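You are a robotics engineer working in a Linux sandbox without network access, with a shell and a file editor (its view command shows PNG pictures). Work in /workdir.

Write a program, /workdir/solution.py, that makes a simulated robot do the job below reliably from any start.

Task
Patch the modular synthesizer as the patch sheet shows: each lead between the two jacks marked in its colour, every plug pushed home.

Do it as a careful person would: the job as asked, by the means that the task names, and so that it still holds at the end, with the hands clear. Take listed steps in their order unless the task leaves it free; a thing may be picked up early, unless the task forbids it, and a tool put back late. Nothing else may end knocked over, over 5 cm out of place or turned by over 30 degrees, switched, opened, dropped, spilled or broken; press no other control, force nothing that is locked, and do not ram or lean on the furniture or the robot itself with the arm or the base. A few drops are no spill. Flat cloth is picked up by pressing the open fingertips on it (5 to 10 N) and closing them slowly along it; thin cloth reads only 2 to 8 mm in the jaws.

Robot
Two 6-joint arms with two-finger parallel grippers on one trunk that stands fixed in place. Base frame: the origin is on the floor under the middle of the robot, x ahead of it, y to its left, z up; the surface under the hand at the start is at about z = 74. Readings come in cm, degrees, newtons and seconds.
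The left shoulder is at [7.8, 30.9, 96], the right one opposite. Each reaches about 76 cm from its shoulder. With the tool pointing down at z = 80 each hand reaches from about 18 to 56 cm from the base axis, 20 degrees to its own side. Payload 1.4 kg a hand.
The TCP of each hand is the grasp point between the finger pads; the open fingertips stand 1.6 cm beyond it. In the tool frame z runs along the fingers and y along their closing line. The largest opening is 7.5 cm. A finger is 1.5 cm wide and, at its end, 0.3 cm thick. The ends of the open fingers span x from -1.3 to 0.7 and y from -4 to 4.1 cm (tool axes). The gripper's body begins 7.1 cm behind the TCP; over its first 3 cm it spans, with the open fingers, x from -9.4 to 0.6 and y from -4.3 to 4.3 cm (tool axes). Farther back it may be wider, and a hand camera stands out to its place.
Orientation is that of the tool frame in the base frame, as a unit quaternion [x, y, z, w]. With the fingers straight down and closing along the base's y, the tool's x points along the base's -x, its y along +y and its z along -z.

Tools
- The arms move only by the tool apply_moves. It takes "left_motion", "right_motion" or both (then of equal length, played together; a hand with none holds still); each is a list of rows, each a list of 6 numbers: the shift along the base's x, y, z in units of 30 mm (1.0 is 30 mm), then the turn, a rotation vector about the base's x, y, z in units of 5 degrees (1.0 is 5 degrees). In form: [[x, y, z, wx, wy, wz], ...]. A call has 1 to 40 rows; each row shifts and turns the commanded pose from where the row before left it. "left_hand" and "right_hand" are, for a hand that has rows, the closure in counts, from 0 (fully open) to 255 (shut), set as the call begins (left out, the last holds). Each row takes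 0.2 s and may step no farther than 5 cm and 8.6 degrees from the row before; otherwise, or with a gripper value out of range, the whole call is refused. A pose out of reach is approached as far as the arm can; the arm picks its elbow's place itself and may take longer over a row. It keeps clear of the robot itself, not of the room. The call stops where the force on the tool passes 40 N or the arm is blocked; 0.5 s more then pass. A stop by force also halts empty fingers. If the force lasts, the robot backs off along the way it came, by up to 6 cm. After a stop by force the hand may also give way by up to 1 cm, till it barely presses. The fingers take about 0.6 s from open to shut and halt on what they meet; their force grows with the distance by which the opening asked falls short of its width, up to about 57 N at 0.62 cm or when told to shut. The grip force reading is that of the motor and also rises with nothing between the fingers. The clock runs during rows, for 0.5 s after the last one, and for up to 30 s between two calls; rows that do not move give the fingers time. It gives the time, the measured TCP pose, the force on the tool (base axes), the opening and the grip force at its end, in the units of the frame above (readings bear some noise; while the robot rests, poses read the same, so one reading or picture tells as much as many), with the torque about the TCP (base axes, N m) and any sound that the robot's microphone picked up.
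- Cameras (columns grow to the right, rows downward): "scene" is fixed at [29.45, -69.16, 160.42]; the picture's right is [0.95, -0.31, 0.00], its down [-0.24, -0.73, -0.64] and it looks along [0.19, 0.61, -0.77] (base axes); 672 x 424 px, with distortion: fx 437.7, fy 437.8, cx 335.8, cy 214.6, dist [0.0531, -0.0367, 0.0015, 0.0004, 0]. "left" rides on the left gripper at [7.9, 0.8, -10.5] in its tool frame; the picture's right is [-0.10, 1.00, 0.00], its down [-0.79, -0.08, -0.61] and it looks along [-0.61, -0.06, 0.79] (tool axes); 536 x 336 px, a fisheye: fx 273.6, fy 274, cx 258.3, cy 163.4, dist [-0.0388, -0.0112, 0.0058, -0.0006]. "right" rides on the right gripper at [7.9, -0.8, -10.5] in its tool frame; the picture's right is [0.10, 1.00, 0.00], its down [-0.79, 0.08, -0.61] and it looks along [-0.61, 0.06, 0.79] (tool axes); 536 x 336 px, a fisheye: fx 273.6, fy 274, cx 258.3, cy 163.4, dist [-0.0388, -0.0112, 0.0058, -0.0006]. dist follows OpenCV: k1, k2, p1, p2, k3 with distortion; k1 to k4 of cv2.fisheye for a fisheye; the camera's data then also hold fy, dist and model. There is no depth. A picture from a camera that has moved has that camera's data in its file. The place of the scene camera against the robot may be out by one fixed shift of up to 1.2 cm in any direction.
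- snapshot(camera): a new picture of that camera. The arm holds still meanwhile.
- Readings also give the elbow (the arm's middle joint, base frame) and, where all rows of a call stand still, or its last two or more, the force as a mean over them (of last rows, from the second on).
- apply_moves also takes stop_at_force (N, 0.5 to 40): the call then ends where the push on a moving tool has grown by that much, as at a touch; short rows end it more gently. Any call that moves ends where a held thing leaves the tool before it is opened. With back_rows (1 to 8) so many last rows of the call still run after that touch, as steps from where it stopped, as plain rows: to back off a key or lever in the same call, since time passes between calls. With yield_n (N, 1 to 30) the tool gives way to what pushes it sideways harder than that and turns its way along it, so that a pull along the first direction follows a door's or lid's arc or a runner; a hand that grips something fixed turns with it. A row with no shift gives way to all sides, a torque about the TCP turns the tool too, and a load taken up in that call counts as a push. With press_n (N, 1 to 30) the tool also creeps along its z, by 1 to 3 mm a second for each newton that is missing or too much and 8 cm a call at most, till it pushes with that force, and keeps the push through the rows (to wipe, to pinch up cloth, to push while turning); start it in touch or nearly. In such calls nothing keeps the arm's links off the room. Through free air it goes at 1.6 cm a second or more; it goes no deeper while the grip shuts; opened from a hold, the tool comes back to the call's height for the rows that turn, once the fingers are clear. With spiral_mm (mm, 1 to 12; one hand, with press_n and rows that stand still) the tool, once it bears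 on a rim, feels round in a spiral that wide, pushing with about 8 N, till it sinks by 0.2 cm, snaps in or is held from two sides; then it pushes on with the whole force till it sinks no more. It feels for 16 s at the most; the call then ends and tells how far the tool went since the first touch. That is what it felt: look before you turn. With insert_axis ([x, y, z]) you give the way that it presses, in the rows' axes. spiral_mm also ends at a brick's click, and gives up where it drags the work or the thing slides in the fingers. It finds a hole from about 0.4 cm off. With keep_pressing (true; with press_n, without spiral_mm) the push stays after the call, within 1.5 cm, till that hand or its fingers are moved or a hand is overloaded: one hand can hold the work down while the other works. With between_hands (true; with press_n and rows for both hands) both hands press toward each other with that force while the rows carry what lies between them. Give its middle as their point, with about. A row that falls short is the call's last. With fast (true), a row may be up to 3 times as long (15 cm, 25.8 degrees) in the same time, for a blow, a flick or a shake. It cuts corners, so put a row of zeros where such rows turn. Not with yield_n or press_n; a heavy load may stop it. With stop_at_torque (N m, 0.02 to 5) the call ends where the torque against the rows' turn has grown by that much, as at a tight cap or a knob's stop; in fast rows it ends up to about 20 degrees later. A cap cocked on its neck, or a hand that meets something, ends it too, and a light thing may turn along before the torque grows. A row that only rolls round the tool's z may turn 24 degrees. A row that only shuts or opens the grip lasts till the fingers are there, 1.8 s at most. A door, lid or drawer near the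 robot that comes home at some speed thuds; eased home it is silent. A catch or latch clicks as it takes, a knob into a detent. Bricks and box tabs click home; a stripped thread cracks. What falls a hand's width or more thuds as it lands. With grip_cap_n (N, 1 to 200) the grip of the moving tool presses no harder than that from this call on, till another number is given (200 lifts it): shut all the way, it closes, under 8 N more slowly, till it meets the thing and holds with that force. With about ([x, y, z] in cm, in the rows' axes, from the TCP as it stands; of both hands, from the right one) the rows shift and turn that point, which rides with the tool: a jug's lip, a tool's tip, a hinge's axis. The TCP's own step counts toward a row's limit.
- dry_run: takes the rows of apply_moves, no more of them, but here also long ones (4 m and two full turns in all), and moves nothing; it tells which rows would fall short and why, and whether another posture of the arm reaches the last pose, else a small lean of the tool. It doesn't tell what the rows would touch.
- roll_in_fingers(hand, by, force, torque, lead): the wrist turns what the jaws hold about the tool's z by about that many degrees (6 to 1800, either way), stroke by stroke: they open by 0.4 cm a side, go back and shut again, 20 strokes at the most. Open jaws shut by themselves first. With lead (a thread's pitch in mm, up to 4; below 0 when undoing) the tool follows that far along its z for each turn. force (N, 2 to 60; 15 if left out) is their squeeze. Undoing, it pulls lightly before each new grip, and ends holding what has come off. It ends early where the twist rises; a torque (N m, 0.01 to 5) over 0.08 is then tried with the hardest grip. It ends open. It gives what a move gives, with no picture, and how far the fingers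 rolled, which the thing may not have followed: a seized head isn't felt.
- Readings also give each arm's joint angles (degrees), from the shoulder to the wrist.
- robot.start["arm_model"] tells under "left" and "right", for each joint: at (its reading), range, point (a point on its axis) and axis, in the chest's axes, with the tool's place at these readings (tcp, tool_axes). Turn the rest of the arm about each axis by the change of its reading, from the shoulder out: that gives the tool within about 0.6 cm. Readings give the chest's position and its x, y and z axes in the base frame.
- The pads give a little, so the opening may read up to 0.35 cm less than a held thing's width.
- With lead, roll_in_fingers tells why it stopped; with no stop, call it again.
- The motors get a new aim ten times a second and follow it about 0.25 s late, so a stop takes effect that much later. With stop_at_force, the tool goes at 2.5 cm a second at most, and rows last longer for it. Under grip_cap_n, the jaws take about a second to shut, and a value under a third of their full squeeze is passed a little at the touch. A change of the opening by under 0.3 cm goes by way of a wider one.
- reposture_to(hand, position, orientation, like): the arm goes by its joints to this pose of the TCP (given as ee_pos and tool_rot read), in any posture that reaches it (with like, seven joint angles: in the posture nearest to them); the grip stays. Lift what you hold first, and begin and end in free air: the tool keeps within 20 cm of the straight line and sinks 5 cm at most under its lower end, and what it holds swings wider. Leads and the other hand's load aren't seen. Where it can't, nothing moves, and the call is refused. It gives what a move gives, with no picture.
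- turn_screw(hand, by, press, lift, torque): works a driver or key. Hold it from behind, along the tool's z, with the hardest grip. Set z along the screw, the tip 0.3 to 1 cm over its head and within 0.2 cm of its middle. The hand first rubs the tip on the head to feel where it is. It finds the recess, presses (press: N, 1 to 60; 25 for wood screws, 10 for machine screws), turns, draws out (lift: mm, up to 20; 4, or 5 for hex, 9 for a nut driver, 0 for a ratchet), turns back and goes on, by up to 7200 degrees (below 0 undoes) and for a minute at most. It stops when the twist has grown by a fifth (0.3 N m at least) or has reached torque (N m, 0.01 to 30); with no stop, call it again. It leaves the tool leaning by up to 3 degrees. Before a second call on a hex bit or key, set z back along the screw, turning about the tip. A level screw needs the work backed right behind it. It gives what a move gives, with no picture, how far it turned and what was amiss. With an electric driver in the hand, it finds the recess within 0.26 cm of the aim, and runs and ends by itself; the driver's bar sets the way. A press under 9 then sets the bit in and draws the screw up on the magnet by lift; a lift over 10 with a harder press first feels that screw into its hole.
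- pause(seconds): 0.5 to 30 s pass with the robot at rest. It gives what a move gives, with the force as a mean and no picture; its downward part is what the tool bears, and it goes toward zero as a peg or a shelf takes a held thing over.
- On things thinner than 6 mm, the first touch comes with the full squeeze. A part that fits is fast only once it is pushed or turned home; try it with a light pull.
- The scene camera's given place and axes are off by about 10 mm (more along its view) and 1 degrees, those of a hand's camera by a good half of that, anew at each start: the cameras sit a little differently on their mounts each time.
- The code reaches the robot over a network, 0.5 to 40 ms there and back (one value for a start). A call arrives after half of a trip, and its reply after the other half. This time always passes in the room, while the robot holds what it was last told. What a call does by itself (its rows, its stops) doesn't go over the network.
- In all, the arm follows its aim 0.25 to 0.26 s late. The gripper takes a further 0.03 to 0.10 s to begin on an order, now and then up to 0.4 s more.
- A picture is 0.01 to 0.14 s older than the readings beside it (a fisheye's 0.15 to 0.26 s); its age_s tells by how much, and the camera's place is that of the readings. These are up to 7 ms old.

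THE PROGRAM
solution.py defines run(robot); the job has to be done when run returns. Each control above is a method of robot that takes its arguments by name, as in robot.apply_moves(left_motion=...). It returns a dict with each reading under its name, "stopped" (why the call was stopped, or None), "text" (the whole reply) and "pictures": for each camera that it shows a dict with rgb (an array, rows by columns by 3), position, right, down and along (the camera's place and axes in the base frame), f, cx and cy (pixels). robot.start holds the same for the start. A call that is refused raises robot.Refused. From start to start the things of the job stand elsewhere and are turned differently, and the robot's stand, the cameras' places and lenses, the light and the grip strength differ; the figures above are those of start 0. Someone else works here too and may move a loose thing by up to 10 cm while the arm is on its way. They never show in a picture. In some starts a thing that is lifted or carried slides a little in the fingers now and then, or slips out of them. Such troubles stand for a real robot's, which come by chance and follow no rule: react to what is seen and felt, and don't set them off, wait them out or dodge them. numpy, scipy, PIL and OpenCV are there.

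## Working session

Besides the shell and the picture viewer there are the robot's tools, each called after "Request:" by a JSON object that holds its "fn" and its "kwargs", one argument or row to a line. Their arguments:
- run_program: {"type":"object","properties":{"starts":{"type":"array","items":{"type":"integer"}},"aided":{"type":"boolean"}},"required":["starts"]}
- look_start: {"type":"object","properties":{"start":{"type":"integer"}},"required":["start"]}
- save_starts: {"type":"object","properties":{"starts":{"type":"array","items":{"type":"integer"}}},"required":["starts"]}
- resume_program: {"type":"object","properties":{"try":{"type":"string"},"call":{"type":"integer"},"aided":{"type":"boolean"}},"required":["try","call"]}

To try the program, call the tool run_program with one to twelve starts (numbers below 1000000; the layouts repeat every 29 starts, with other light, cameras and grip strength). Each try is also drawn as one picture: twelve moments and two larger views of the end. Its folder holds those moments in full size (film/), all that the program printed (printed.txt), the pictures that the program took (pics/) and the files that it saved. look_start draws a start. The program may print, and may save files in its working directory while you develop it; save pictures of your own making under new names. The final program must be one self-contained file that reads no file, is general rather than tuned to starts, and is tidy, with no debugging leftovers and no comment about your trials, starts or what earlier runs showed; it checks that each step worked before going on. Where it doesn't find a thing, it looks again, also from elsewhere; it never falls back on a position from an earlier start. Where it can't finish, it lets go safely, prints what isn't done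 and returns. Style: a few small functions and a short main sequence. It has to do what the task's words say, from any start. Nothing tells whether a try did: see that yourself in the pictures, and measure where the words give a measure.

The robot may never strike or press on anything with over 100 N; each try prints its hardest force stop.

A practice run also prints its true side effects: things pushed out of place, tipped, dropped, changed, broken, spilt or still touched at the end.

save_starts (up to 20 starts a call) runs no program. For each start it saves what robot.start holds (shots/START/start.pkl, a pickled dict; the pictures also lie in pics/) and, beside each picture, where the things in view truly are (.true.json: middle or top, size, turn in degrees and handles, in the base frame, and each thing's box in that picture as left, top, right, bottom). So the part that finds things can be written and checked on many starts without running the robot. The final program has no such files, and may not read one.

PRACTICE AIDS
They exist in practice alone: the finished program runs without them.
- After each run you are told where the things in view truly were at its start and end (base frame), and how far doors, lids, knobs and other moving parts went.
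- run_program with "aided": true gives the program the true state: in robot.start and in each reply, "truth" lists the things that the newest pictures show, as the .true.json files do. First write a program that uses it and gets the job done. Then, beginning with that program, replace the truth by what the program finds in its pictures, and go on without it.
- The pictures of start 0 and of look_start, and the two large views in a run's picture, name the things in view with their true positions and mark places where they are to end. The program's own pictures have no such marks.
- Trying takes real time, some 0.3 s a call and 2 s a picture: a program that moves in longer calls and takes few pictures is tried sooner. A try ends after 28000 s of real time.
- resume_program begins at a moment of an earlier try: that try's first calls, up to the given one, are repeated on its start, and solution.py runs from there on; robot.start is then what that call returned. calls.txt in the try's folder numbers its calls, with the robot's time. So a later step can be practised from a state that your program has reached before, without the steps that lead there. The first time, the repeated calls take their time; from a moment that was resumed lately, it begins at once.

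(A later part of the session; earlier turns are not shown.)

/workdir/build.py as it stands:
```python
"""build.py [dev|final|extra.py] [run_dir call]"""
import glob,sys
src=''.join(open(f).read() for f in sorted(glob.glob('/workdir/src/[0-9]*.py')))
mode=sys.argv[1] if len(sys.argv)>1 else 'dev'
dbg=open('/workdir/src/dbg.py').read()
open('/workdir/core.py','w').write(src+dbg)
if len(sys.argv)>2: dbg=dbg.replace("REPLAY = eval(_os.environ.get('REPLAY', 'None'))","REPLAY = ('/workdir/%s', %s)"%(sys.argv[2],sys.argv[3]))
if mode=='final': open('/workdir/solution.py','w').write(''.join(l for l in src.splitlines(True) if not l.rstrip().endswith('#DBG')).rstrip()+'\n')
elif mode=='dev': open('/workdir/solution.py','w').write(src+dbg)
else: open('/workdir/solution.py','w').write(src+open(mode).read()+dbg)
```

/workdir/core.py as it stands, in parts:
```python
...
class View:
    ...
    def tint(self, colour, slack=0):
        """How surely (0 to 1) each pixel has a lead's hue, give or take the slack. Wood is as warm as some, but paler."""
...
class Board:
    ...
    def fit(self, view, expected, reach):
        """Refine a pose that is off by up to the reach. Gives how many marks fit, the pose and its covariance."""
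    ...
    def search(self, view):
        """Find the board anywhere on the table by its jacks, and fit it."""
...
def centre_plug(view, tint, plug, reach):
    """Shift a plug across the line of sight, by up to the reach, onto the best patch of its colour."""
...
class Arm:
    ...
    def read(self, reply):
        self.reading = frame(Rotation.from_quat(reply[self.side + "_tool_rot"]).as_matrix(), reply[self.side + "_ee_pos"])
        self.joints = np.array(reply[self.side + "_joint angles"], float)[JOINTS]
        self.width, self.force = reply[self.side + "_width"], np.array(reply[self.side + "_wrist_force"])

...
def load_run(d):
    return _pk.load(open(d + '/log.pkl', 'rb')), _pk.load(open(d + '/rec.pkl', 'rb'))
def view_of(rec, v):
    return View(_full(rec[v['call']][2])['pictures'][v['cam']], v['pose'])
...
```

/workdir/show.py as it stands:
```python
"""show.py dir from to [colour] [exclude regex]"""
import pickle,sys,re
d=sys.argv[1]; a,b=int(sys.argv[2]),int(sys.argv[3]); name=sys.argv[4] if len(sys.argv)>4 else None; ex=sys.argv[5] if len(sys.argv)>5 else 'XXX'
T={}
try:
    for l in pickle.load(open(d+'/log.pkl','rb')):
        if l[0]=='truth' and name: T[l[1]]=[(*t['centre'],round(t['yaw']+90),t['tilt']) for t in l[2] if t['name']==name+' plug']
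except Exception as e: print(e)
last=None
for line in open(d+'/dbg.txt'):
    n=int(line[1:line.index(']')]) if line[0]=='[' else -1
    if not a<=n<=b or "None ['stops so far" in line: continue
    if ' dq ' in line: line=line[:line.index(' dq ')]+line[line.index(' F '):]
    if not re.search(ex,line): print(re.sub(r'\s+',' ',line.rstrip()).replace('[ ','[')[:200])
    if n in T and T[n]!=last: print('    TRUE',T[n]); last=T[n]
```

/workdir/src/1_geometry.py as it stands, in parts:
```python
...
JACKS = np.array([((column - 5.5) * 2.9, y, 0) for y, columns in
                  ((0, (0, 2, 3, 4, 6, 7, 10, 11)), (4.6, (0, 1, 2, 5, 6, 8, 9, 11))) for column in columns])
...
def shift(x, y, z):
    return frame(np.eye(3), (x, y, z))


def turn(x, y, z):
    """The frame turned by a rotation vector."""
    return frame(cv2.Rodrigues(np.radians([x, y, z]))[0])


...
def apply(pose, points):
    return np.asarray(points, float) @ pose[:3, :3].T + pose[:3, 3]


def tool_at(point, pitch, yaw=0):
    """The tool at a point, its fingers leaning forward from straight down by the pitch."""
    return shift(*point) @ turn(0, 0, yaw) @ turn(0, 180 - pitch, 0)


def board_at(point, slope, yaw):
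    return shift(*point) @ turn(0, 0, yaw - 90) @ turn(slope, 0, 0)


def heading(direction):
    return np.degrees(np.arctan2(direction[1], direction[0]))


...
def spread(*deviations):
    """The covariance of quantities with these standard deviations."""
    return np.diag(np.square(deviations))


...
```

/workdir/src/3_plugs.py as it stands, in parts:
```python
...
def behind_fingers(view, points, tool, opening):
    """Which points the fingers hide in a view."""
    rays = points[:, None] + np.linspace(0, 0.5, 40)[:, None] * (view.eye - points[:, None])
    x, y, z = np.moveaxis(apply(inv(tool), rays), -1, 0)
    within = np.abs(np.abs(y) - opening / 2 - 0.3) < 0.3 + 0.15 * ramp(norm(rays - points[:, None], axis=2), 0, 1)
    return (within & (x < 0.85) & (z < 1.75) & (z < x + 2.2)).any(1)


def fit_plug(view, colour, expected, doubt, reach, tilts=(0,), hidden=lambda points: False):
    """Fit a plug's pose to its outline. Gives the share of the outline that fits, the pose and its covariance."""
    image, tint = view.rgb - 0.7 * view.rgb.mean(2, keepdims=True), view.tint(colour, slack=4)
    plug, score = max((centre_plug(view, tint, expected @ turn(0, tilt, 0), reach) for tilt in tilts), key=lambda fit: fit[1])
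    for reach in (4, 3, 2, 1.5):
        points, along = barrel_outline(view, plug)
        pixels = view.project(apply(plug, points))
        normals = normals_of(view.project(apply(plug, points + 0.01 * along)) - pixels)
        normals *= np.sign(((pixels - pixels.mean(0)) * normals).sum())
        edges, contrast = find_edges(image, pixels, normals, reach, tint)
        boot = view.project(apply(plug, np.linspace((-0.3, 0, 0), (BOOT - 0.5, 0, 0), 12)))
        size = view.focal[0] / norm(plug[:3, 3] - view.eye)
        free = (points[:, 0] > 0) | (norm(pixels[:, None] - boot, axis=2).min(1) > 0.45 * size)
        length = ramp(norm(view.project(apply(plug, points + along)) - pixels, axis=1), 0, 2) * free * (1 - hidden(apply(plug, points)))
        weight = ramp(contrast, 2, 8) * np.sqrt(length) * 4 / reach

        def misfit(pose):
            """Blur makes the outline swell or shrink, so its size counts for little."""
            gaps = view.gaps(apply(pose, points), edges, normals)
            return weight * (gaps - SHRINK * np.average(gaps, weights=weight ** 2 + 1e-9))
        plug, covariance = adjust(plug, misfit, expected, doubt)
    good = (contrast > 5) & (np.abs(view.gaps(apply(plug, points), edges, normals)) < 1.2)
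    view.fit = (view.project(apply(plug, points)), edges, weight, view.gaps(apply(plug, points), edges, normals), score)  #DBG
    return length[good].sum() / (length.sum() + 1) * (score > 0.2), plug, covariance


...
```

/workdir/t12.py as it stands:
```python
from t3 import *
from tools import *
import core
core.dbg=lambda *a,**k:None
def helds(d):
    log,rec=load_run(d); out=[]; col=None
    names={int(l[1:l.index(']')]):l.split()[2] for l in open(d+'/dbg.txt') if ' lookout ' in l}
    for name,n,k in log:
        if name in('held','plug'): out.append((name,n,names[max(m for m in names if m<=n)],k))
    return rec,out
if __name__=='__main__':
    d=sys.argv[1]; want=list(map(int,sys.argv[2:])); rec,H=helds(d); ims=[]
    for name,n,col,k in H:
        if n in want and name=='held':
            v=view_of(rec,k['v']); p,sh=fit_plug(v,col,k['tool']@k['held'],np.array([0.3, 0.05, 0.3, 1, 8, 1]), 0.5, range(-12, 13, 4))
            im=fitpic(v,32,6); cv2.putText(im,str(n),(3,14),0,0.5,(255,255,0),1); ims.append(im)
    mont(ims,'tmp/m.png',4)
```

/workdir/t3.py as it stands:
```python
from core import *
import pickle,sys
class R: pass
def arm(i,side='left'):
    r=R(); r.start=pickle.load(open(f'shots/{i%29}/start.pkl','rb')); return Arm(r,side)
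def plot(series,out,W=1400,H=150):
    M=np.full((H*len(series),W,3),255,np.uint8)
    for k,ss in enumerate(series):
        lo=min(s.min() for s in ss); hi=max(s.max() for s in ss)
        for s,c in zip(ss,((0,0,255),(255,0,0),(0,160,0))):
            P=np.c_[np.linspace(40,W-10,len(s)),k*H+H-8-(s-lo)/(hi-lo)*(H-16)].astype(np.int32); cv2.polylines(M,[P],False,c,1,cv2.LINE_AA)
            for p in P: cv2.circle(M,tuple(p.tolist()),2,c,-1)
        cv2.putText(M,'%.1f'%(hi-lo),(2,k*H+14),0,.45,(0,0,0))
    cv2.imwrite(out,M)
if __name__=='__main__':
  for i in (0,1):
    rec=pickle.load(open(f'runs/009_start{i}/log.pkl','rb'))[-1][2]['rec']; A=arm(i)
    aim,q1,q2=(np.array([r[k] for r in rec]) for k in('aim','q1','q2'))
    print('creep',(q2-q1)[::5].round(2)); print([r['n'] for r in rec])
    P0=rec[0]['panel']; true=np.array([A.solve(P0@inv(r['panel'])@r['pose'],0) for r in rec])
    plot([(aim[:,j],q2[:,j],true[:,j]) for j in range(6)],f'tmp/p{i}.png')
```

View /workdir/tmp/m.png

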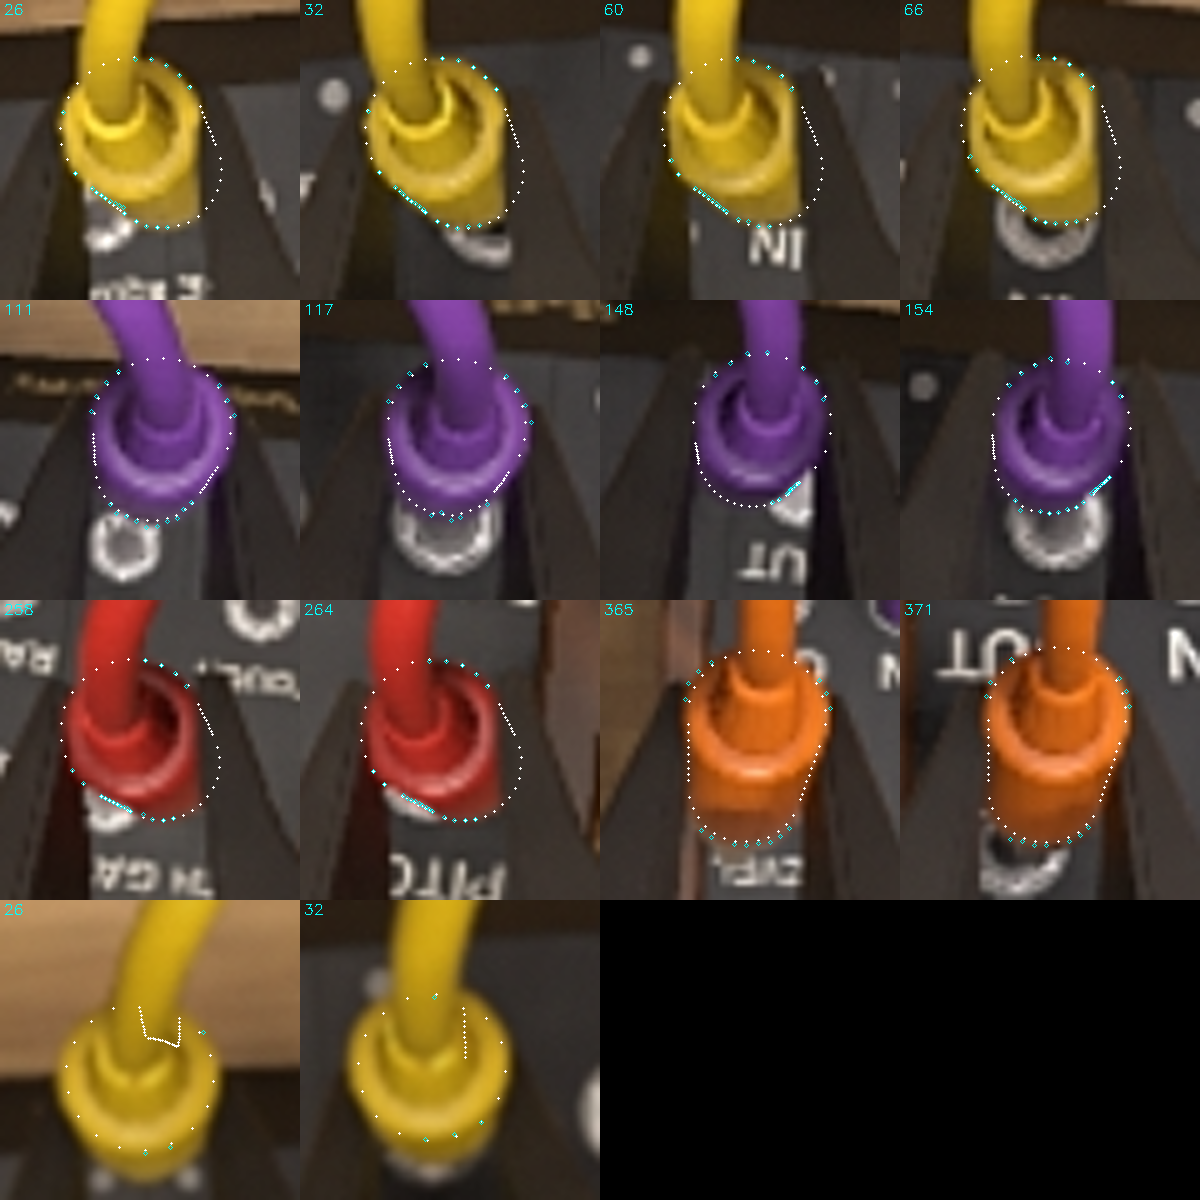

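```bash
cd /workdir && grep mount runs/016_start1/dbg.txt; python3 show.py runs/016_start1 16 47 yellow "marks|error" | cut -c1-170; cat > t18.py <<'EOF'
from t12 import *
rec,H=helds('runs/016_start1')
for name,n,col,k in H:
    if n in (26,32):
        v=view_of(rec,k['v']); tint=v.tint(col,4)
        for t in range(-12,13,4):
            p,s=centre_plug(v,tint,k['tool']@inv(tool_at((-.1,0,1.1),48))@turn(0,t,0),.5)
            g=inv(p)@k['tool']; print(n,t,round(s,3),g[:3,3].round(2),np.degrees(np.arcsin(g[0,[2,1]])).round(1),apply(inv(p),v.eye).round(2))
EOF
python3 t18.py
```

```text
[3] mount [-0.48  0.5  -0.81] [ 0.49 -0.06 -0.06] [0.92 0.85]
[8] mount [-0.5  -0.36  0.19] [-0.07 -0.11  0.23] [0.92 0.97]
[16] move left 10 [38.32 46.31 84.4 ] err [-0.56 -0.23 -0.59] [-0.49 1.21 0.22] F [-1.4 -1.2 3.1] w 3.20
    TRUE [(51.1, 47.7, 75.6, -3, 90), (50.8, 43.6, 75.6, -3, 90)]
[17] plug 0.92 [48.39 44.36 75.74] [0.01 5.63 -3.35]
[18] move left 7 [47.19 46.37 81.15] err [0.17 0.04 0.07] [0.06 -0.2 0.12] F [-7. -3.9 1.3] w 3.20
[19] plug 0.93 [48.4 44.29 75.51] [-0.11 1.66 -3.05]
[20] move left 5 [47.84 45.14 77.71] err [-0.59 -0.14 -0.5 ] [-0.28 0.98 0.29] F [0.2 1.3 3.8] w 3.20
[21] plug 0.68 [48.47 44.32 75.52] [-0.13 0.64 -1.82]
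[22] move left 2 [48.66 44.84 76.88] err [0.26 0.15 0.36] [0.19 -1.02 0.07] F [-0.1 1.9 5.2] w 3.20
    TRUE [(51.1, 47.7, 75.6, -3, 90), (50.9, 43.6, 75.6, -3, 90)]
[24] move left 4 [48.87 44.98 81.81] err [0.25 0.22 0.1 ] [0.56 -0.23 -0.11] F [-1.1 -0.4 -4.1] w 1.26
    TRUE [(51.4, 49.0, 75.6, -6, 90), (51.0, 43.7, 80.6, -3, 90)]
[25] move left 21 [33.04 28.54 94.18] err [0.13 0.05 -0.12] [0.18 0.11 0.1 ] F [-6.6 1.5 -2.3] w 1.26
    TRUE [(43.3, 44.7, 75.6, 28, 89), (32.4, 27.2, 90.5, -16, 34)]
    TRUE [(43.3, 44.7, 75.6, 27, 89), (32.4, 27.2, 90.5, -16, 34)]
[26] held 0.62 True 1.26 [0.55 -0.02 1.48] [60. -0.05]
[26] tip -10 [-10.14 -1.02 -2.75] (0, 0)
[27] move left 10 [36.93 28.62 88.79] err [-0.09 0.2 -0.35] [0.15 0.12 -0.09] F [6.3 -1.5 0.1] w 1.26
    TRUE [(43.3, 44.6, 75.6, 23, 90), (36.9, 28.3, 86.4, -15, 47)]
[28] held 0.78 True 1.26 [0.67 -0.05 1.44] [53.59 1.94]
[28] tip -4.06 [-4.01 0.6 0.11] (0, 0)
[29] move left 5 [38.58 28.34 86.9 ] err [0.12 -0.03 -0.1 ] [0.04 0.17 -0.12] F [-8. 0.1 -0.7] w 1.26
    TRUE [(43.3, 44.6, 75.6, 22, 90), (38.8, 28.0, 84.5, -17, 42)]
[30] held 0.91 True 1.26 [0.89 -0.02 1.37] [48.76 -0.51]
[30] tip -1.61 [-1.48 -0.14 0.88] (0, 0)
[31] move left 5 [39.19 28.41 85.83] err [0.08 0.01 -0.12] [-0.06 -0.19 0.41] F [-8.1 1. -0.1] w 1.26
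    TRUE [(43.3, 44.6, 75.6, 21, 90), (39.0, 28.1, 83.3, -16, 37)]
[32] held 1.00 True 1.26 [0.87 -0.02 1.37] [48.38 -0.4 ]
[32] tip -0.60 [-0.31 0.13 0.03] (0, 0)
[33] move left 3 [40.15 28.4 84.65] err [-0.1 0.01 0.32] [-0.22 0.38 -0.04] F [-9.4 1.5 2.1] w 1.26
    TRUE [(43.4, 44.5, 75.6, 20, 90), (39.7, 27.9, 82.3, -17, 36)]
[34] held 1.00 True 1.26 [0.86 -0.01 1.38] [48.41 -1.01]
[34] tip 1.40 [0.92 -0.04 -0.08] (0, 0)
[37] move left 9 [38.69 28.58 84.66] err [-0.21 0.11 -0.25] [0.15 0.37 0.33] F [6.5 -0.1 0.6] w 2.36
    TRUE [(43.4, 44.5, 75.6, 20, 90), (39.7, 28.0, 82.2, -16, 37)]
[40] push 18 False [1.67 0.06 -0.37] [-0.1 0.96 0.14] [-7.9 1. 6.5] [0.01 1.27 -0.41 -8.51 -0.45 0.15]
    TRUE [(43.4, 44.4, 75.6, 28, 90), (40.0, 27.9, 81.7, -15, 37)]
[41] push 26 False [1.79 0.01 -0.37] [-0.1 0.85 0.14] [-11.6 0.9 11.2] [-0.03 2.12 -0.59 -12.66 -0.74 0.12]
    TRUE [(43.4, 44.4, 75.6, 28, 90), (40.0, 27.9, 81.6, -15, 37)]
[42] push 32 False [1.93 0.01 -0.31] [-0.08 0.61 0.14] [-13.3 0.9 16.2] [-0.06 2.71 -0.63 -15.6 -0.96 0.17]
    TRUE [(43.4, 44.4, 75.6, 28, 90), (40.1, 27.9, 81.5, -15, 37)]
[43] push 38 False [2.51 0.01 -0.29] [-0.23 0.26 0.09] [-14.2 0.7 15.4] [0.01 2.7 -0.76 -17.73 -1.18 0.23]
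    TRUE [(43.4, 44.4, 75.6, 28, 90), (40.4, 27.9, 81.1, -15, 37)]
[44] !! apply_moves None ['heard: snap']
    TRUE [(43.4, 44.4, 75.6, 28, 90), (40.7, 27.9, 80.7, -15, 37)]
[44] push 44 True [3.02 -0.02 -0.24] [-0.21 -0.19 0.08] [-14.1 1.9 16.5] [-0.02 2.79 -0.9 -19.97 -1.4 0.28]
[47] move left 7 [35.64 28.54 96.48] err [0.13 0.11 0.38] [0.09 -0.7 0.21] F [-1.3 1.7 -2.3] w 2.37
    TRUE [(43.4, 44.4, 75.6, 28, 90), (40.8, 27.9, 80.7, -15, 36)]
[47] HOME yellow 2
26 -12 0.569 [0.29 0.01 1.6 ] [36.  0.] [-12.11   0.26   4.57]
26 -8 0.633 [0.18 0.01 1.62] [40.  0.] [-12.39   0.26   3.71]
26 -4 0.687 [0.06 0.01 1.58] [44. -0.] [-12.63   0.27   2.79]
26 0 0.685 [-0.06  0.03  1.42] [48.  0.] [-12.81   0.28   1.74]
26 4 0.639 [-0.17 -0.02  1.3 ] [52. -0.] [-12.9    0.24   0.73]
26 8 0.636 [-0.26 -0.02  1.29] [56. -0.] [-12.92   0.24  -0.17]
26 12 0.691 [-0.34 -0.02  1.27] [60.  0.] [-12.88   0.24  -1.07]
32 -12 0.566 [0.29 0.01 1.6 ] [36.  0.] [-12.11   0.26   4.57]
32 -8 0.623 [0.18 0.01 1.62] [40.  0.] [-12.39   0.26   3.71]
32 -4 0.675 [ 0.06 -0.04  1.57] [44. -0.] [-12.63   0.21   2.78]
32 0 0.676 [-0.07 -0.03  1.41] [48. -0.] [-12.81   0.23   1.74]
32 4 0.638 [-0.17 -0.02  1.3 ] [52.  0.] [-12.9    0.24   0.73]
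32 8 0.634 [-0.26 -0.02  1.29] [56.  0.] [-12.92   0.24  -0.17]
32 12 0.689 [-0.34 -0.02  1.27] [60.  0.] [-12.88   0.24  -1.07]
```

```bash
cd /workdir && python3 show.py runs/016_start0 137 171 purple "marks|error" | cut -c1-150 | sed 's/(39.6, -12.2, 80.7, -9, 3[56]),\? \?//'; python3 show.py runs/016_start0 355 398 orange "marks|error|move|TRUE" | cut -c1-110
```

```text
    TRUE [(42.8, -37.9, 75.7, 269, 82)]
[137] spot purple 0.99 [43.3 -37.39 75.6 ] -50.00
[137] spot purple 0.74 [38.65 -6.34 75.6 ] 40.00
[137] lookout purple right 1
[137] plan [(0, 'right', np.int64(5), 0, 0)]
[138] move right 13 [37.84 -31.53 84.96] err [-0.58 0.04 -0.64] [0.2 1.4 0.11] F [0.6 -0.7 2.3] w 3.15
[139] plug 0.90 [41.86 -36.71 76.08] [3.3 7.06 -46.15]
[140] move right 5 [40.29 -35.94 81.14] err [-0.69 -0.12 -0.65] [0.11 1.15 -0.09] F [-0.3 -1. 4.7] w 3.15
[141] plug 0.92 [41.49 -37.18 76.53] [4.11 8.93 -46.37]
[142] move right 4 [41.12 -37.34 78.5 ] err [-0.58 0.09 -0.56] [0.4 1.14 0.12] F [0.5 1.2 4.5] w 3.15
    TRUE [(42.7, -37.9, 75.7, 190, 83)]
[143] plug 0.91 [41.27 -37.4 76.77] [2.77 5.85 -46.4 ]
[144] move right 3 [40.48 -37.31 77.6 ] err [-0.78 0.08 0.08] [-0.76 1.53 0.44] F [-4. 2.1 13.4] w 3.15
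    TRUE [(42.8, -37.9, 75.7, -89, 83)]
[146] move right 4 [41.42 -37.05 82.85] err [0.32 -0.17 0.21] [-0.21 -0.35 -0.18] F [-1.7 1. -4.2] w 1.29
    TRUE [(43.3, -38.0, 80.7, -78, 84)]
[147] move right 23 [32.29 -3.42 94.02] err [0.1 0.03 -0.08] [-0.1 -0.2 0.1] F [-6.3 -5.8 -2.9] w 1.29
    TRUE [(33.1, -4.1, 91.4, -80, 37)]
[148] held 0.82 True 1.29 [-1.09 -0.03 0.94] [47.74 -0.45]
[148] tip -10 [-9.05 -1.1 0.48] (0, 0)
[149] move right 7 [35.73 -3.57 89.69] err [0.3 0.07 -0.12] [0.3 -0.45 -0.01] F [-8.5 -5.3 -1.4] w 1.29
    TRUE [(36.1, -3.0, 86.8, -83, 34)]
[150] held 0.83 True 1.29 [-1.15 -0.04 1. ] [46.39 -0.43]
[150] tip -3.62 [-3.59 0.26 0.09] (0, 0)
[151] move right 4 [36.78 -3.77 88.03] err [0.08 -0.07 -0.06] [-0.07 0.08 -0.07] F [-9.9 -5.4 -1.7] w 1.29
    TRUE [(37.5, -3.4, 85.0, -83, 33)]
[152] held 0.75 True 1.29 [-1.13 -0.03 0.97] [47.17 -0.32]
[152] tip -1.44 [-1.34 0.06 0. ] (0, 0)
[153] move right 2 [37.05 -3.98 86.99] err [-0.12 -0.26 -0.39] [-0.19 0.42 0.29] F [-1.1 0.9 2.7] w 1.29
    TRUE [(37.6, -3.7, 84.0, -83, 33)]
[154] held 0.93 True 1.29 [-1.01 -0.04 0.94] [47.34 -0.54]
[154] tip -0.60 [-0.61 -0.29 -0.4 ] (0, 0)
[155] move right 2 [37.51 -3.48 87.45] err [0.3 0.25 0.19] [0.64 -0.8 0.02] F [-2.4 -2.8 -2.8] w 1.29
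    TRUE [(38.3, -3.3, 84.2, -83, 34)]
[156] held 0.91 True 1.29 [-1.08 -0.04 0.94] [47.38 -0.62]
[156] tip -0.60 [-0.31 0.2 0.35] (0, 0)
[157] move right 2 [36.88 -4. 86.84] err [-0.3 -0.28 -0.48] [-0.57 0.93 -0.11] F [8.5 5.5 -0.4] w 1.29
    TRUE [(37.6, -3.8, 83.8, -83, 33)]
[158] held 0.92 True 1.29 [-1.13 -0.04 0.98] [47.07 -0.79]
[158] tip -0.60 [-0.24 -0.42 -0.46] (0, 0)
[159] move right 2 [37.52 -3.61 87.65] err [0.34 0.12 0.27] [0.34 -0.49 0.05] F [-0.1 -2.2 -3. ] w 1.29
    TRUE [(38.2, -3.3, 84.6, -83, 34)]
[160] held 0.90 True 1.29 [-1.17 -0.04 0.98] [46.93 -0.62]
[160] tip -0.60 [-0.56 0.19 0.5 ] (0, 0)
[161] move right 2 [36.92 -3.94 87.14] err [-0.24 -0.22 -0.28] [-0.44 0.66 -0.12] F [0.8 -0.9 2.2] w 1.29
    TRUE [(37.6, -3.7, 84.3, -83, 33)]
[162] held 0.91 True 1.29 [-1.2 -0.04 1. ] [46.88 -0.75]
[162] tip -0.60 [-0.58 -0.34 -0.28] (0, 0)
[163] move right 2 [37.39 -3.67 87.44] err [0.24 0.05 -0.01] [0.47 -0.46 0.14] F [0. -1. -2.8] w 1.28
    TRUE [(37.9, -3.3, 84.2, -83, 33)]
[164] held 0.81 True 1.28 [-1.2 -0.03 1.02] [46.41 -0.29]
[164] tip -0.60 [-0.41 0.15 0.01] (0, 0)
[165] move right 3 [38.14 -3.67 86.11] err [-0.17 0.1 0.29] [-0.03 0.07 0.42] F [-11. -5.4 -0.1] w 1.28
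    TRUE [(38.7, -3.0, 83.2, -83, 33)]
[166] held 0.89 True 1.28 [-1.11 -0.03 0.95] [47.48 -0.44]
[166] tip 1.40 [0.75 0.48 -0.02] (0, 0)
[169] move right 9 [38.26 -3.56 84.71] err [-0.18 -0.25 -0.38] [-0.35 0.53 -0.07] F [6. 4.5 -1.5] w 2.38
    TRUE [(32.9, -1.5, 74.8, 70, 85)]
[171] TROUBLE the purple plug did not stay in its jack
    TRUE []
[356] plug 1.00 [48.47 -31.95 75.33] [-0.01 1.64 2.81]
[358] plug 0.93 [48.22 -32.14 75.74] [0.01 0.85 3.31]
[360] plug 0.69 [48.06 -32.19 76.09] [-0.19 8.06 0.82]
[365] held 0.98 True 1.31 [0.46 -0.02 1.08] [41.31 0.07]
[365] tip -10 [-10.61 -0.58 1.66] (0, 0)
[367] held 0.91 True 1.31 [0.6 -0.01 1.05] [41.24 -0.03]
[367] tip -4.25 [-4.56 0.44 -0.3 ] (0, 0)
[369] held 0.84 True 1.31 [0.58 -0.01 1.05] [41.44 0.1 ]
[369] tip -1.82 [-1.58 0.41 -0.08] (0, 0)
[371] held 0.83 True 1.31 [0.63 -0.01 1.03] [41.61 -0.06]
[371] tip -0.60 [-0.44 0.31 0.04] (0, 0)
[373] held 0.86 True 1.31 [0.59 -0.01 1.04] [41.48 -0.04]
[373] tip -0.60 [-0.44 -0.18 -1. ] (0, 0)
[375] held 0.81 True 1.31 [0.61 -0.01 1.04] [41.6 0.03]
[375] tip -0.60 [-0.45 0.2 -0.08] (0, 0)
[377] held 0.88 True 1.31 [0.63 -0.01 1.03] [41.57 -0.04]
[377] tip -0.60 [-0.52 0.23 0.07] (0, 0)
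[379] held 0.89 True 1.31 [0.57 -0.01 1.05] [41.41 -0.07]
[379] tip -0.60 [-0.67 -0.25 -0.98] (0, 0)
[381] held 0.90 True 1.31 [0.57 -0.01 1.05] [41.36 -0.05]
[381] tip -0.60 [-0.61 0.22 0.15] (0, 0)
[383] held 0.86 True 1.31 [0.61 -0.01 1.05] [41.3 -0.12]
[383] tip -0.60 [-0.53 0.18 0.05] (0, 0)
[385] held 0.83 True 1.31 [0.59 -0.01 1.06] [41.09 0.01]
[385] tip 1.40 [1.17 0.04 -0.06] (0, 0)
[391] push 18 False [2.64 -0.56 -0.94] [-0.53 -0.23 0.76] [-5.9 -0.2 8.9] [-0.79 2.41 0.16 -5.62 3.4 -0.16]
[392] push 26 False [2.9 -0.59 -0.94] [-0.47 -0.48 0.61] [-9.5 -0.6 14.8] [-1.22 3.54 0.27 -8.42 4.94 -0.32]
[393] push 32 False [2.98 -0.66 -0.95] [-0.53 -0.48 0.51] [-14. 0.1 18.8] [-1.62 4.51 0.42 -10.63 6.24 -0.45]
[394] push 38 False [3.22 -0.68 -0.93] [-0.43 -0.48 0.46] [-16.3 -0.3 20.8] [-1.92 5.18 0.68 -12.73 7.34 -0.47
[395] push 44 True [4.32 -0.64 -0.79] [-0.2 -1.52 0.39] [-9.3 3. 21.7] [-2.02 4.85 0.83 -12.94 8.44 -0.59]
[398] HOME orange 15
```

```bash
cd /workdir && python3 - <<'EOF'
s=open('src/3_plugs.py').read()
s=s.replace('''    plug, score = max((centre_plug(view, tint, expected @ turn(0, tilt, 0), reach) for tilt in tilts), key=lambda fit: fit[1])
''','''    guesses = [centre_plug(view, tint, expected @ turn(0, tilt, 0), reach) for tilt in tilts]
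    plug, score = guesses[np.argmax([score - 0.005 * abs(tilt) for (_, score), tilt in zip(guesses, tilts)])]
''')
open('src/3_plugs.py','w').write(s)
EOF
python3 build.py dev; cat > t19.py <<'EOF'
from t12 import *
import re
for d in sys.argv[1:]:
    rec,H=helds(d); log,_=load_run(d); T={n:t for name,n,t in log if name=='truth'}
    txt=open(d+'/dbg.txt').read()
    m=re.search(r"patch .*\} \[(.*)\] (\S+)",txt); P=shift(*map(float,m.group(1).split()))@turn(0,0,float(m.group(2)))@board_at((0,0,0),35,0)
    homes=[(int(a),b,int(c)) for a,b,c in re.findall(r"\[(\d+)\] HOME (\w+) (\d+)",txt)]
    plans={int(a):min(eval(b.replace('np.int64',''))) for a,b in re.findall(r"\[(\d+)\] plan (\[\(.*)",txt)}
    # true panel: shift fitted from home plugs
    offs=[]
    for n,col,j in homes:
        c=min((np.array(t['centre']) for t in T[n] if t['name']==col+' plug'),key=lambda c:abs(c[2]-81.5)); offs.append(c-apply(P,JACKS[j]+(0,0,.9)))
    print('offs',np.round(offs,2).tolist()); off=np.mean(offs,0)
    cnt=0
    for name,n,col,k in H:
        if name!='held': cnt=0; continue
        cnt+=1
        if cnt>6 and cnt%6: continue
        j=plans[max(m for m in plans if m<n)][2]
        v=view_of(rec,k['v']); side=k['v']['cam']; w=rec[n-1][2][side+'_width']
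        cs=[np.array(t['centre']) for t in T[n] if t['name']==col+' plug']
        if not cs: continue
        c=min(cs,key=lambda c:norm(c-k['tool'][:3,3])); td=3.9-apply(inv(P),c-off)[2]
        s='%d %s true %.2f'%(n,col,td)
        for core.SHRINK in (0,.6):
            sh,p,cov=fit_plug(v,col,k['tool']@inv(tool_at((-.1,0,1.1),48)),spread(.5,.05,.3,.5,8,.7),.5,range(-12,13,4),lambda P:behind_fingers(v,P,k['tool'],w))
            g=inv(p)@k['tool']; s+=' | %.2f err %.2f along %.2f h %.2f t %.1f'%(sh,3.9-apply(inv(P)@p,(2.7,0,0))[2]-td,g[0,3],g[2,3],np.degrees(np.arcsin(g[0,2])))
        print(s)
EOF
python3 t19.py runs/016_start0 runs/016_start1
```

```text
Traceback (most recent call last):
  File "/workdir/t19.py", line 12, in <module>
    c=min((np.array(t['centre']) for t in T[n] if t['name']==col+' plug'),key=lambda c:abs(c[2]-81.5)); offs.append(c-apply(P,JACKS[j]+(0,0,.9)))
ValueError: min() iterable argument is empty
```

```bash
cd /workdir && sed -i "s/c=min((np.array(t\['centre'\]) for t in T\[n\] if/c=min((np.array(t['centre']) for m in range(n,n+4) for t in T.get(m,[]) if/" t19.py && python3 t19.py runs/016_start0 runs/016_start1
```

```text
Traceback (most recent call last):
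  File "/workdir/t19.py", line 12, in <module>
    c=min((np.array(t['centre']) for m in range(n,n+4) for t in T.get(m,[]) if t['name']==col+' plug'),key=lambda c:abs(c[2]-81.5)); offs.append(c-apply(P,JACKS[j]+(0,0,.9)))
ValueError: min() iterable argument is empty
```

```bash
cd /workdir && sed -i "s/for m in range(n,n+4) for t/for m in range(n,n+16) for t/" t19.py && python3 t19.py runs/016_start0 runs/016_start1
```

```text
Traceback (most recent call last):
  File "/workdir/t19.py", line 12, in <module>
    c=min((np.array(t['centre']) for m in range(n,n+16) for t in T.get(m,[]) if t['name']==col+' plug'),key=lambda c:abs(c[2]-81.5)); offs.append(c-apply(P,JACKS[j]+(0,0,.9)))
ValueError: min() iterable argument is empty
```

```bash
cd /workdir && sed -i "s/    for n,col,j in homes:/    for n,col,j in homes[:2]:/" t19.py && python3 t19.py runs/016_start0 runs/016_start1
```

```text
offs [[-0.27, 0.26, 0.06], [-0.62, 0.34, -0.04]]
26 yellow true -9.19 | 0.94 err -0.12 along -0.13 h 1.18 t 47.1 | 0.94 err -0.15 along -0.09 h 1.17 t 47.1
28 yellow true -3.54 | 0.94 err -0.21 along -0.13 h 1.17 t 47.2 | 0.94 err -0.23 along -0.11 h 1.17 t 47.1
30 yellow true -1.07 | 0.94 err -0.21 along -0.15 h 1.17 t 47.1 | 0.94 err -0.24 along -0.12 h 1.17 t 47.0
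32 yellow true -0.52 | 0.94 err -0.22 along -0.14 h 1.17 t 47.2 | 0.94 err -0.22 along -0.14 h 1.17 t 47.2
34 yellow true 1.26 | 0.89 err -0.24 along -0.15 h 1.17 t 47.2 | 0.89 err -0.26 along -0.13 h 1.17 t 47.1
60 yellow true -9.03 | 0.88 err 0.01 along -0.28 h 1.00 t 46.6 | 0.88 err 0.01 along -0.27 h 1.00 t 46.6
62 yellow true -4.43 | 0.94 err -0.05 along -0.24 h 1.01 t 46.7 | 0.94 err -0.06 along -0.23 h 1.01 t 46.7
64 yellow true -2.52 | 0.94 err -0.00 along -0.27 h 1.01 t 46.8 | 0.94 err -0.02 along -0.25 h 1.01 t 46.8
66 yellow true -2.10 | 0.94 err -0.03 along -0.24 h 1.01 t 46.7 | 0.94 err -0.04 along -0.23 h 1.01 t 46.7
68 yellow true -0.21 | 0.94 err -0.00 along -0.26 h 1.01 t 46.9 | 0.94 err 0.01 along -0.27 h 1.01 t 46.9
111 purple true -10.66 | 0.90 err 0.25 along 0.37 h 1.08 t 49.6 | 0.90 err 0.29 along 0.32 h 1.08 t 49.7
113 purple true -4.07 | 0.91 err -0.09 along 0.55 h 1.05 t 49.7 | 0.90 err 0.13 along 0.34 h 1.09 t 49.3
115 purple true -1.34 | 0.83 err 0.03 along 0.55 h 1.04 t 49.3 | 0.85 err 0.21 along 0.37 h 1.07 t 49.8
117 purple true -0.45 | 0.76 err 0.03 along 0.52 h 1.04 t 49.8 | 0.65 err 0.13 along 0.39 h 1.07 t 51.0
119 purple true -0.58 | 0.87 err 0.07 along 0.51 h 1.05 t 49.8 | 0.91 err 0.11 along 0.47 h 1.05 t 49.9
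121 purple true -0.86 | 0.86 err 0.17 along 0.49 h 1.05 t 49.4 | 0.80 err 0.34 along 0.32 h 1.08 t 49.3
148 purple true -9.77 | 0.69 err -0.03 along -0.37 h 0.77 t 49.3 | 0.76 err -0.00 along -0.39 h 0.78 t 49.2
150 purple true -4.31 | 0.89 err -0.14 along -0.34 h 0.77 t 49.3 | 0.84 err -0.13 along -0.33 h 0.79 t 48.4
152 purple true -2.02 | 0.73 err -0.21 along -0.26 h 0.74 t 49.4 | 0.74 err -0.25 along -0.22 h 0.74 t 49.2
154 purple true -1.14 | 0.76 err -0.19 along -0.32 h 0.76 t 49.4 | 0.76 err -0.20 along -0.31 h 0.76 t 49.5
156 purple true -0.91 | 0.86 err -0.18 along -0.32 h 0.75 t 49.5 | 0.86 err -0.22 along -0.28 h 0.75 t 49.5
158 purple true -0.97 | 0.89 err -0.11 along -0.32 h 0.77 t 49.2 | 0.89 err 0.01 along -0.43 h 0.82 t 48.5
258 red true -9.98 | 0.87 err -0.25 along -0.16 h 0.95 t 48.5 | 0.87 err -0.28 along -0.13 h 0.95 t 48.5
260 red true -3.54 | 0.87 err -0.39 along -0.13 h 0.94 t 48.4 | 0.87 err -0.40 along -0.12 h 0.94 t 48.4
262 red true -1.03 | 0.94 err -0.35 along -0.24 h 0.96 t 48.4 | 0.94 err -0.36 along -0.23 h 0.96 t 48.3
264 red true -0.42 | 0.87 err -0.25 along -0.21 h 0.96 t 48.3 | 0.87 err -0.27 along -0.19 h 0.95 t 48.3
266 red true -0.44 | 0.81 err -0.36 along -0.16 h 0.95 t 48.5 | 0.81 err -0.36 along -0.16 h 0.95 t 48.5
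268 red true -0.80 | 0.94 err -0.29 along -0.20 h 0.96 t 48.3 | 0.94 err -0.30 along -0.19 h 0.96 t 48.3
280 red true -0.52 | 0.81 err -0.29 along -0.19 h 0.95 t 48.4 | 0.81 err -0.31 along -0.17 h 0.95 t 48.4
292 red true -0.61 | 0.87 err -0.43 along -0.15 h 0.97 t 48.0 | 0.81 err -0.37 along -0.20 h 0.97 t 48.0
304 red true -1.03 | 0.87 err -0.34 along -0.19 h 0.96 t 48.3 | 0.87 err -0.35 along -0.17 h 0.96 t 48.3
316 red true -0.82 | 0.75 err -0.36 along -0.18 h 0.93 t 48.7 | 0.75 err -0.34 along -0.20 h 0.94 t 48.5
offs [[-0.29, -0.5, -0.04]]
26 yellow true -9.84 | 0.92 err -0.05 along 0.78 h 1.37 t 48.3 | 0.92 err 0.05 along 0.68 h 1.38 t 48.4
28 yellow true -3.91 | 0.84 err -0.21 along 0.89 h 1.36 t 48.8 | 0.80 err -0.08 along 0.75 h 1.37 t 48.8
30 yellow true -1.26 | 0.96 err -0.19 along 0.88 h 1.37 t 48.7 | 0.92 err -0.07 along 0.76 h 1.39 t 48.9
32 yellow true -0.16 | 0.92 err -0.14 along 0.87 h 1.37 t 48.4 | 0.92 err -0.07 along 0.80 h 1.38 t 48.4
34 yellow true 1.06 | 0.96 err -0.12 along 0.84 h 1.38 t 48.3 | 0.96 err -0.07 along 0.79 h 1.38 t 48.4
```

```bash
cd /workdir && cat > t20.py <<'EOF'
from t12 import *
import re
for d in sys.argv[1:]:
    rec,H=helds(d); log,_=load_run(d); T={n:t for name,n,t in log if name=='truth'}
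    G=[]; last=-9
    for name,n,col,k in H:
        if name=='plug':
            if n-last>2: G.append([])
            G[-1].append((n,col,k)); last=n
    for g in G:
        if len(g)<2 or g[0][0] in (208,218,228,238,61,71,81): continue
        n,col,k=g[0]; p0=k['plug']; p0=shift(*p0[:2,3],75.6)@turn(0,0,heading(p0[:,0]))
        cs=[t['centre'] for m in (n,n+2) for t in T[m] if t['name']==col+' plug']
        s='%d %s true %s'%(n,col,min(cs,key=lambda c:norm(c-p0[:3,3])) if cs else None); print(s)
        for core.SHRINK in (0,.8):
            p=p0; cov=spread(1.5,1.5,.6,.5,3,8); s='    '
            for n,col,k in g[:3]:
                v=view_of(rec,k['v']); sh,p,cov=fit_plug(v,col,p,cov,1.5)
                s+=' | %.2f %s t%.1f h%.1f g%.2f'%(sh,apply(p,(2.7,0,0)).round(2),-np.degrees(np.arcsin(p[2,0])),heading(p[:,0]),np.average(v.fit[3],weights=v.fit[2]**2+1e-9)); cov=cov+spread(.1,.1,.1,.3,.3,.3)
            print(s)
EOF
python3 t20.py runs/016_start0 runs/016_start1
```

```text
17 yellow true [51.1, 23.5, 75.6]
     | 0.95 [51.62 23.23 75.12] t2.2 h0.1 g0.01 | 0.97 [51.04 23.34 75.51] t2.5 h0.1 g-0.11 | 0.75 [50.95 23.35 75.69] t1.9 h-0.0 g-0.15
     | 0.95 [51.49 23.26 75.21] t2.3 h0.0 g0.06 | 0.97 [51.16 23.32 75.45] t2.3 h0.1 g-0.22 | 0.80 [51.   23.33 75.66] t1.9 h0.1 g-0.28
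51 yellow true [41.9, 24.2, 75.6]
     | 0.93 [42.49 24.12 75.08] t1.6 h23.0 g-0.00 | 0.97 [41.78 23.98 75.55] t2.4 h23.3 g-0.11 | 0.85 [41.61 24.04 75.63] t3.3 h23.8 g-0.12
     | 0.93 [42.33 24.08 75.19] t1.8 h23.0 g0.06 | 0.97 [41.86 24.01 75.5 ] t2.3 h23.4 g-0.19 | 0.79 [41.64 24.03 75.61] t3.1 h23.9 g-0.21
102 purple true [50.1, -44.2, 75.6]
     | 0.90 [ 51.61 -43.06  76.15] t-1.1 h2.7 g-0.03 | 0.80 [ 51.32 -42.85  76.43] t-2.2 h2.8 g-0.19 | 0.84 [ 51.11 -42.69  76.8 ] t-2.2 h2.3 g-0.15
     | 0.90 [ 51.91 -43.06  75.93] t-1.6 h2.7 g-0.18 | 0.82 [ 51.29 -42.87  76.44] t-1.9 h2.6 g-0.22 | 0.94 [ 51.07 -42.68  76.76] t-2.7 h2.0 g-0.37
139 purple true [42.8, -37.9, 75.7]
     | 0.90 [ 43.87 -38.82  75.58] t5.9 h-46.2 g-0.05 | 0.87 [ 43.43 -39.22  76.  ] t8.0 h-46.6 g-0.05 | 0.88 [ 43.14 -39.37  76.45] t7.1 h-46.5 g-0.16
     | 0.95 [ 44.16 -39.16  75.24] t6.1 h-46.2 g-0.18 | 0.72 [ 43.76 -39.54  75.69] t8.2 h-46.6 g-0.35 | 0.69 [ 43.15 -39.36  76.36] t8.8 h-46.4 g-0.28
177 purple true [32.9, -1.5, 74.8]
     | 0.91 [ 3.526e+01 -1.000e-02  7.536e+01] t3.5 h62.0 g0.00 | 0.19 [34.17 -0.97 76.29] t7.0 h61.7 g-0.16
     | 0.91 [ 3.525e+01 -2.000e-02  7.537e+01] t3.6 h62.0 g0.01 | 0.19 [33.8 -1.9 76.7] t7.5 h61.7 g-0.58
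198 blue true [49.3, -23.3, 75.6]
     | 0.97 [ 50.77 -23.32  75.15] t1.1 h3.5 g0.00 | 0.90 [ 50.49 -23.34  75.44] t1.2 h3.4 g-0.09 | 0.35 [ 50.54 -23.28  75.32] t1.0 h3.4 g0.07
     | 0.97 [ 50.57 -23.34  75.29] t1.3 h3.5 g0.09 | 0.95 [ 50.36 -23.35  75.51] t1.1 h3.3 g0.01 | 0.25 [ 50.51 -23.39  75.28] t1.2 h3.3 g-0.58
249 red true [51.1, 31.9, 75.6]
     | 0.93 [52.58 33.05 74.83] t1.8 h1.5 g0.02 | 0.90 [51.65 32.53 76.05] t4.2 h1.2 g-0.07 | 0.73 [51.65 32.45 76.26] t3.5 h0.9 g-0.10
     | 0.93 [52.28 33.08 75.03] t2.2 h1.4 g0.14 | 0.77 [50.82 32.61 76.41] t5.4 h0.6 g0.45 | 0.78 [51.08 32.47 76.35] t3.5 h0.8 g0.11
356 orange true None
     | 0.97 [ 51.14 -31.81  75.26] t1.8 h2.8 g-0.00 | 0.90 [ 50.95 -31.98  75.67] t1.3 h3.1 g-0.10 | 0.79 [ 50.69 -32.06  76.09] t1.0 h3.1 g-0.27
     | 0.97 [ 51.12 -31.81  75.28] t1.9 h2.8 g0.01 | 0.90 [ 50.78 -31.99  75.75] t1.6 h3.1 g-0.02 | 0.94 [ 50.6  -32.06  76.14] t0.7 h3.2 g-0.14
402 orange true None
     | 0.97 [ 42.   -30.4   75.45] t5.6 h-40.1 g-0.03 | 0.82 [ 41.78 -30.9   75.93] t5.9 h-40.2 g-0.02 | 0.37 [ 41.52 -31.25  75.91] t5.6 h-40.5 g-0.01
     | 0.97 [ 42.3  -30.64  75.18] t5.1 h-40.1 g-0.20 | 0.58 [ 40.66 -29.98  76.85] t7.3 h-40.3 g0.70 | 0.36 [ 40.96 -31.02  76.32] t4.8 h-40.1 g0.23
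17 yellow true [50.8, 43.6, 75.6]
     | 0.89 [51.17 44.18 75.43] t4.4 h-3.3 g-0.00 | 0.95 [51.13 44.14 75.42] t2.9 h-3.5 g-0.02 | 0.59 [51.1  44.2  75.49] t1.9 h-3.1 g-0.07
     | 0.89 [51.43 44.14 75.29] t4.4 h-3.3 g-0.09 | 0.92 [50.8  44.22 75.59] t2.9 h-3.5 g0.21 | 0.58 [50.98 44.21 75.51] t1.8 h-3.1 g0.04
51 yellow true [43.4, 44.4, 75.6]
     | 0.93 [44.1  45.13 75.13] t4.0 h28.4 g0.00 | 0.82 [44.01 44.74 75.46] t4.0 h27.7 g-0.08 | 0.80 [43.85 44.75 75.76] t3.0 h27.6 g-0.09
     | 0.93 [44.19 45.16 75.07] t3.9 h28.5 g-0.04 | 0.92 [43.92 44.7  75.47] t2.1 h28.4 g-0.26 | 0.79 [43.67 44.65 75.78] t1.8 h28.0 g-0.17
92 purple true [52.7, -20.4, 75.6]
     | 0.88 [ 54.44 -19.74  75.35] t0.8 h0.2 g-0.02 | 0.84 [ 54.26 -20.    75.93] t1.3 h-0.1 g-0.09 | 0.97 [ 54.08 -19.79  76.51] t0.0 h-0.3 g-0.11
     | 0.90 [ 54.47 -19.74  75.34] t0.6 h0.2 g-0.04 | 0.87 [ 53.63 -20.03  76.28] t0.4 h-0.3 g0.50 | 0.91 [ 53.49 -19.81  76.59] t-0.0 h-0.2 g0.55
```

```bash
cd /workdir && sed -e 's/for core.SHRINK in (0,.8):/core.SHRINK=0\n        for core.BARREL in (3.1,3.0,2.9):/' -e 's/in (208,218,228,238,61,71,81)/in (208,218,228,238,61,71,81,177,102,139,402,92)/' t20.py > t21.py && python3 t21.py runs/016_start0 runs/016_start1
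```

```text
17 yellow true [51.1, 23.5, 75.6]
     | 0.95 [51.63 23.25 75.17] t1.0 h0.5 g0.01 | 0.97 [51.07 23.35 75.53] t1.5 h0.4 g-0.10 | 0.77 [51.   23.35 75.69] t1.0 h0.5 g-0.09
     | 0.95 [51.63 23.27 75.23] t-0.2 h0.9 g0.01 | 0.97 [51.11 23.36 75.56] t0.5 h0.8 g-0.10 | 0.76 [50.98 23.36 75.71] t0.5 h0.8 g-0.08
     | 0.95 [51.62 23.3  75.3 ] t-1.4 h1.4 g0.02 | 0.97 [51.14 23.37 75.58] t-0.6 h1.3 g-0.09 | 0.68 [51.07 23.36 75.72] t-0.3 h1.1 g-0.08
51 yellow true [41.9, 24.2, 75.6]
     | 0.93 [42.49 24.13 75.14] t0.3 h23.4 g0.00 | 0.97 [41.81 24.   75.57] t1.5 h23.5 g-0.10 | 0.79 [41.62 24.04 75.64] t2.6 h24.1 g-0.15
     | 0.93 [42.47 24.15 75.2 ] t-0.9 h23.8 g0.01 | 0.97 [41.84 24.02 75.59] t0.4 h23.8 g-0.09 | 0.78 [41.71 24.07 75.63] t1.4 h24.3 g-0.09
     | 0.93 [42.44 24.16 75.28] t-2.2 h24.2 g0.02 | 0.97 [41.87 24.04 75.61] t-0.8 h24.1 g-0.08 | 0.66 [41.79 24.09 75.64] t0.4 h24.5 g0.09
198 blue true [49.3, -23.3, 75.6]
     | 0.97 [ 50.75 -23.32  75.22] t-0.2 h3.4 g0.01 | 0.92 [ 50.51 -23.34  75.47] t0.2 h3.3 g-0.06 | 0.32 [ 50.51 -23.29  75.32] t0.2 h3.4 g-0.08
     | 0.97 [ 50.72 -23.33  75.3 ] t-1.4 h3.3 g0.02 | 0.92 [ 50.54 -23.34  75.5 ] t-0.9 h3.2 g-0.06 | 0.23 [ 50.5  -23.35  75.33] t-0.7 h3.3 g-0.33
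     | 0.97 [ 50.67 -23.34  75.4 ] t-2.7 h3.2 g0.03 | 0.95 [ 50.55 -23.34  75.54] t-2.0 h3.1 g-0.04 | 0.25 [ 50.53 -23.34  75.34] t-1.9 h3.2 g-0.25
249 red true [51.1, 31.9, 75.6]
     | 0.93 [52.59 33.06 74.88] t0.7 h1.8 g0.02 | 0.90 [51.68 32.54 76.07] t3.4 h1.5 g-0.06 | 0.81 [51.66 32.45 76.26] t2.5 h1.1 g-0.14
     | 0.93 [52.58 33.07 74.94] t-0.5 h2.0 g0.03 | 0.90 [51.7  32.55 76.09] t2.4 h1.8 g-0.03 | 0.83 [51.66 32.45 76.27] t1.3 h1.5 g-0.12
     | 0.93 [52.56 33.09 75.02] t-1.7 h2.3 g0.04 | 0.87 [51.73 32.55 76.12] t1.3 h2.1 g-0.05 | 0.83 [51.68 32.46 76.28] t0.5 h1.8 g-0.07
356 orange true None
     | 0.97 [ 51.14 -31.81  75.32] t0.6 h2.9 g0.00 | 0.90 [ 50.99 -31.98  75.69] t0.2 h3.1 g-0.09 | 0.94 [ 50.75 -32.06  76.13] t-0.0 h3.2 g-0.15
     | 0.97 [ 51.13 -31.81  75.39] t-0.6 h2.9 g0.01 | 0.88 [ 51.01 -31.98  75.72] t-0.9 h3.1 g-0.07 | 0.97 [ 50.78 -32.05  76.15] t-0.8 h3.2 g-0.10
     | 0.97 [ 51.11 -31.8   75.46] t-2.0 h3.0 g0.02 | 0.88 [ 51.03 -31.98  75.76] t-2.2 h3.1 g-0.08 | 0.97 [ 50.81 -32.05  76.16] t-1.6 h3.2 g-0.07
17 yellow true [50.8, 43.6, 75.6]
     | 0.89 [51.19 44.19 75.46] t3.7 h-3.1 g0.00 | 0.95 [51.17 44.14 75.44] t2.1 h-3.1 g-0.04 | 0.60 [51.16 44.2  75.49] t1.1 h-2.9 g-0.01
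     | 0.89 [51.24 44.19 75.47] t3.1 h-2.8 g0.03 | 0.92 [51.22 44.15 75.46] t1.2 h-2.7 g-0.06 | 0.68 [51.18 44.2  75.5 ] t0.4 h-2.6 g-0.09
     | 0.89 [51.26 44.2  75.5 ] t2.4 h-2.6 g0.03 | 0.97 [51.22 44.17 75.5 ] t0.2 h-2.3 g-0.07 | 0.72 [51.25 44.2  75.5 ] t-0.6 h-2.3 g-0.02
51 yellow true [43.4, 44.4, 75.6]
     | 0.93 [44.11 45.15 75.17] t2.9 h28.8 g0.00 | 0.82 [44.01 44.76 75.49] t2.7 h28.3 g-0.13 | 0.75 [43.85 44.75 75.76] t1.9 h28.1 g-0.13
     | 0.93 [44.11 45.18 75.22] t1.7 h29.3 g0.00 | 0.87 [44.   44.77 75.52] t1.0 h29.2 g-0.13 | 0.75 [43.81 44.74 75.78] t1.1 h28.5 g-0.10
     | 0.93 [44.1  45.2  75.28] t0.4 h29.8 g0.01 | 0.87 [44.01 44.79 75.55] t-0.4 h29.8 g-0.12 | 0.79 [43.79 44.73 75.79] t0.0 h29.1 g-0.10
```

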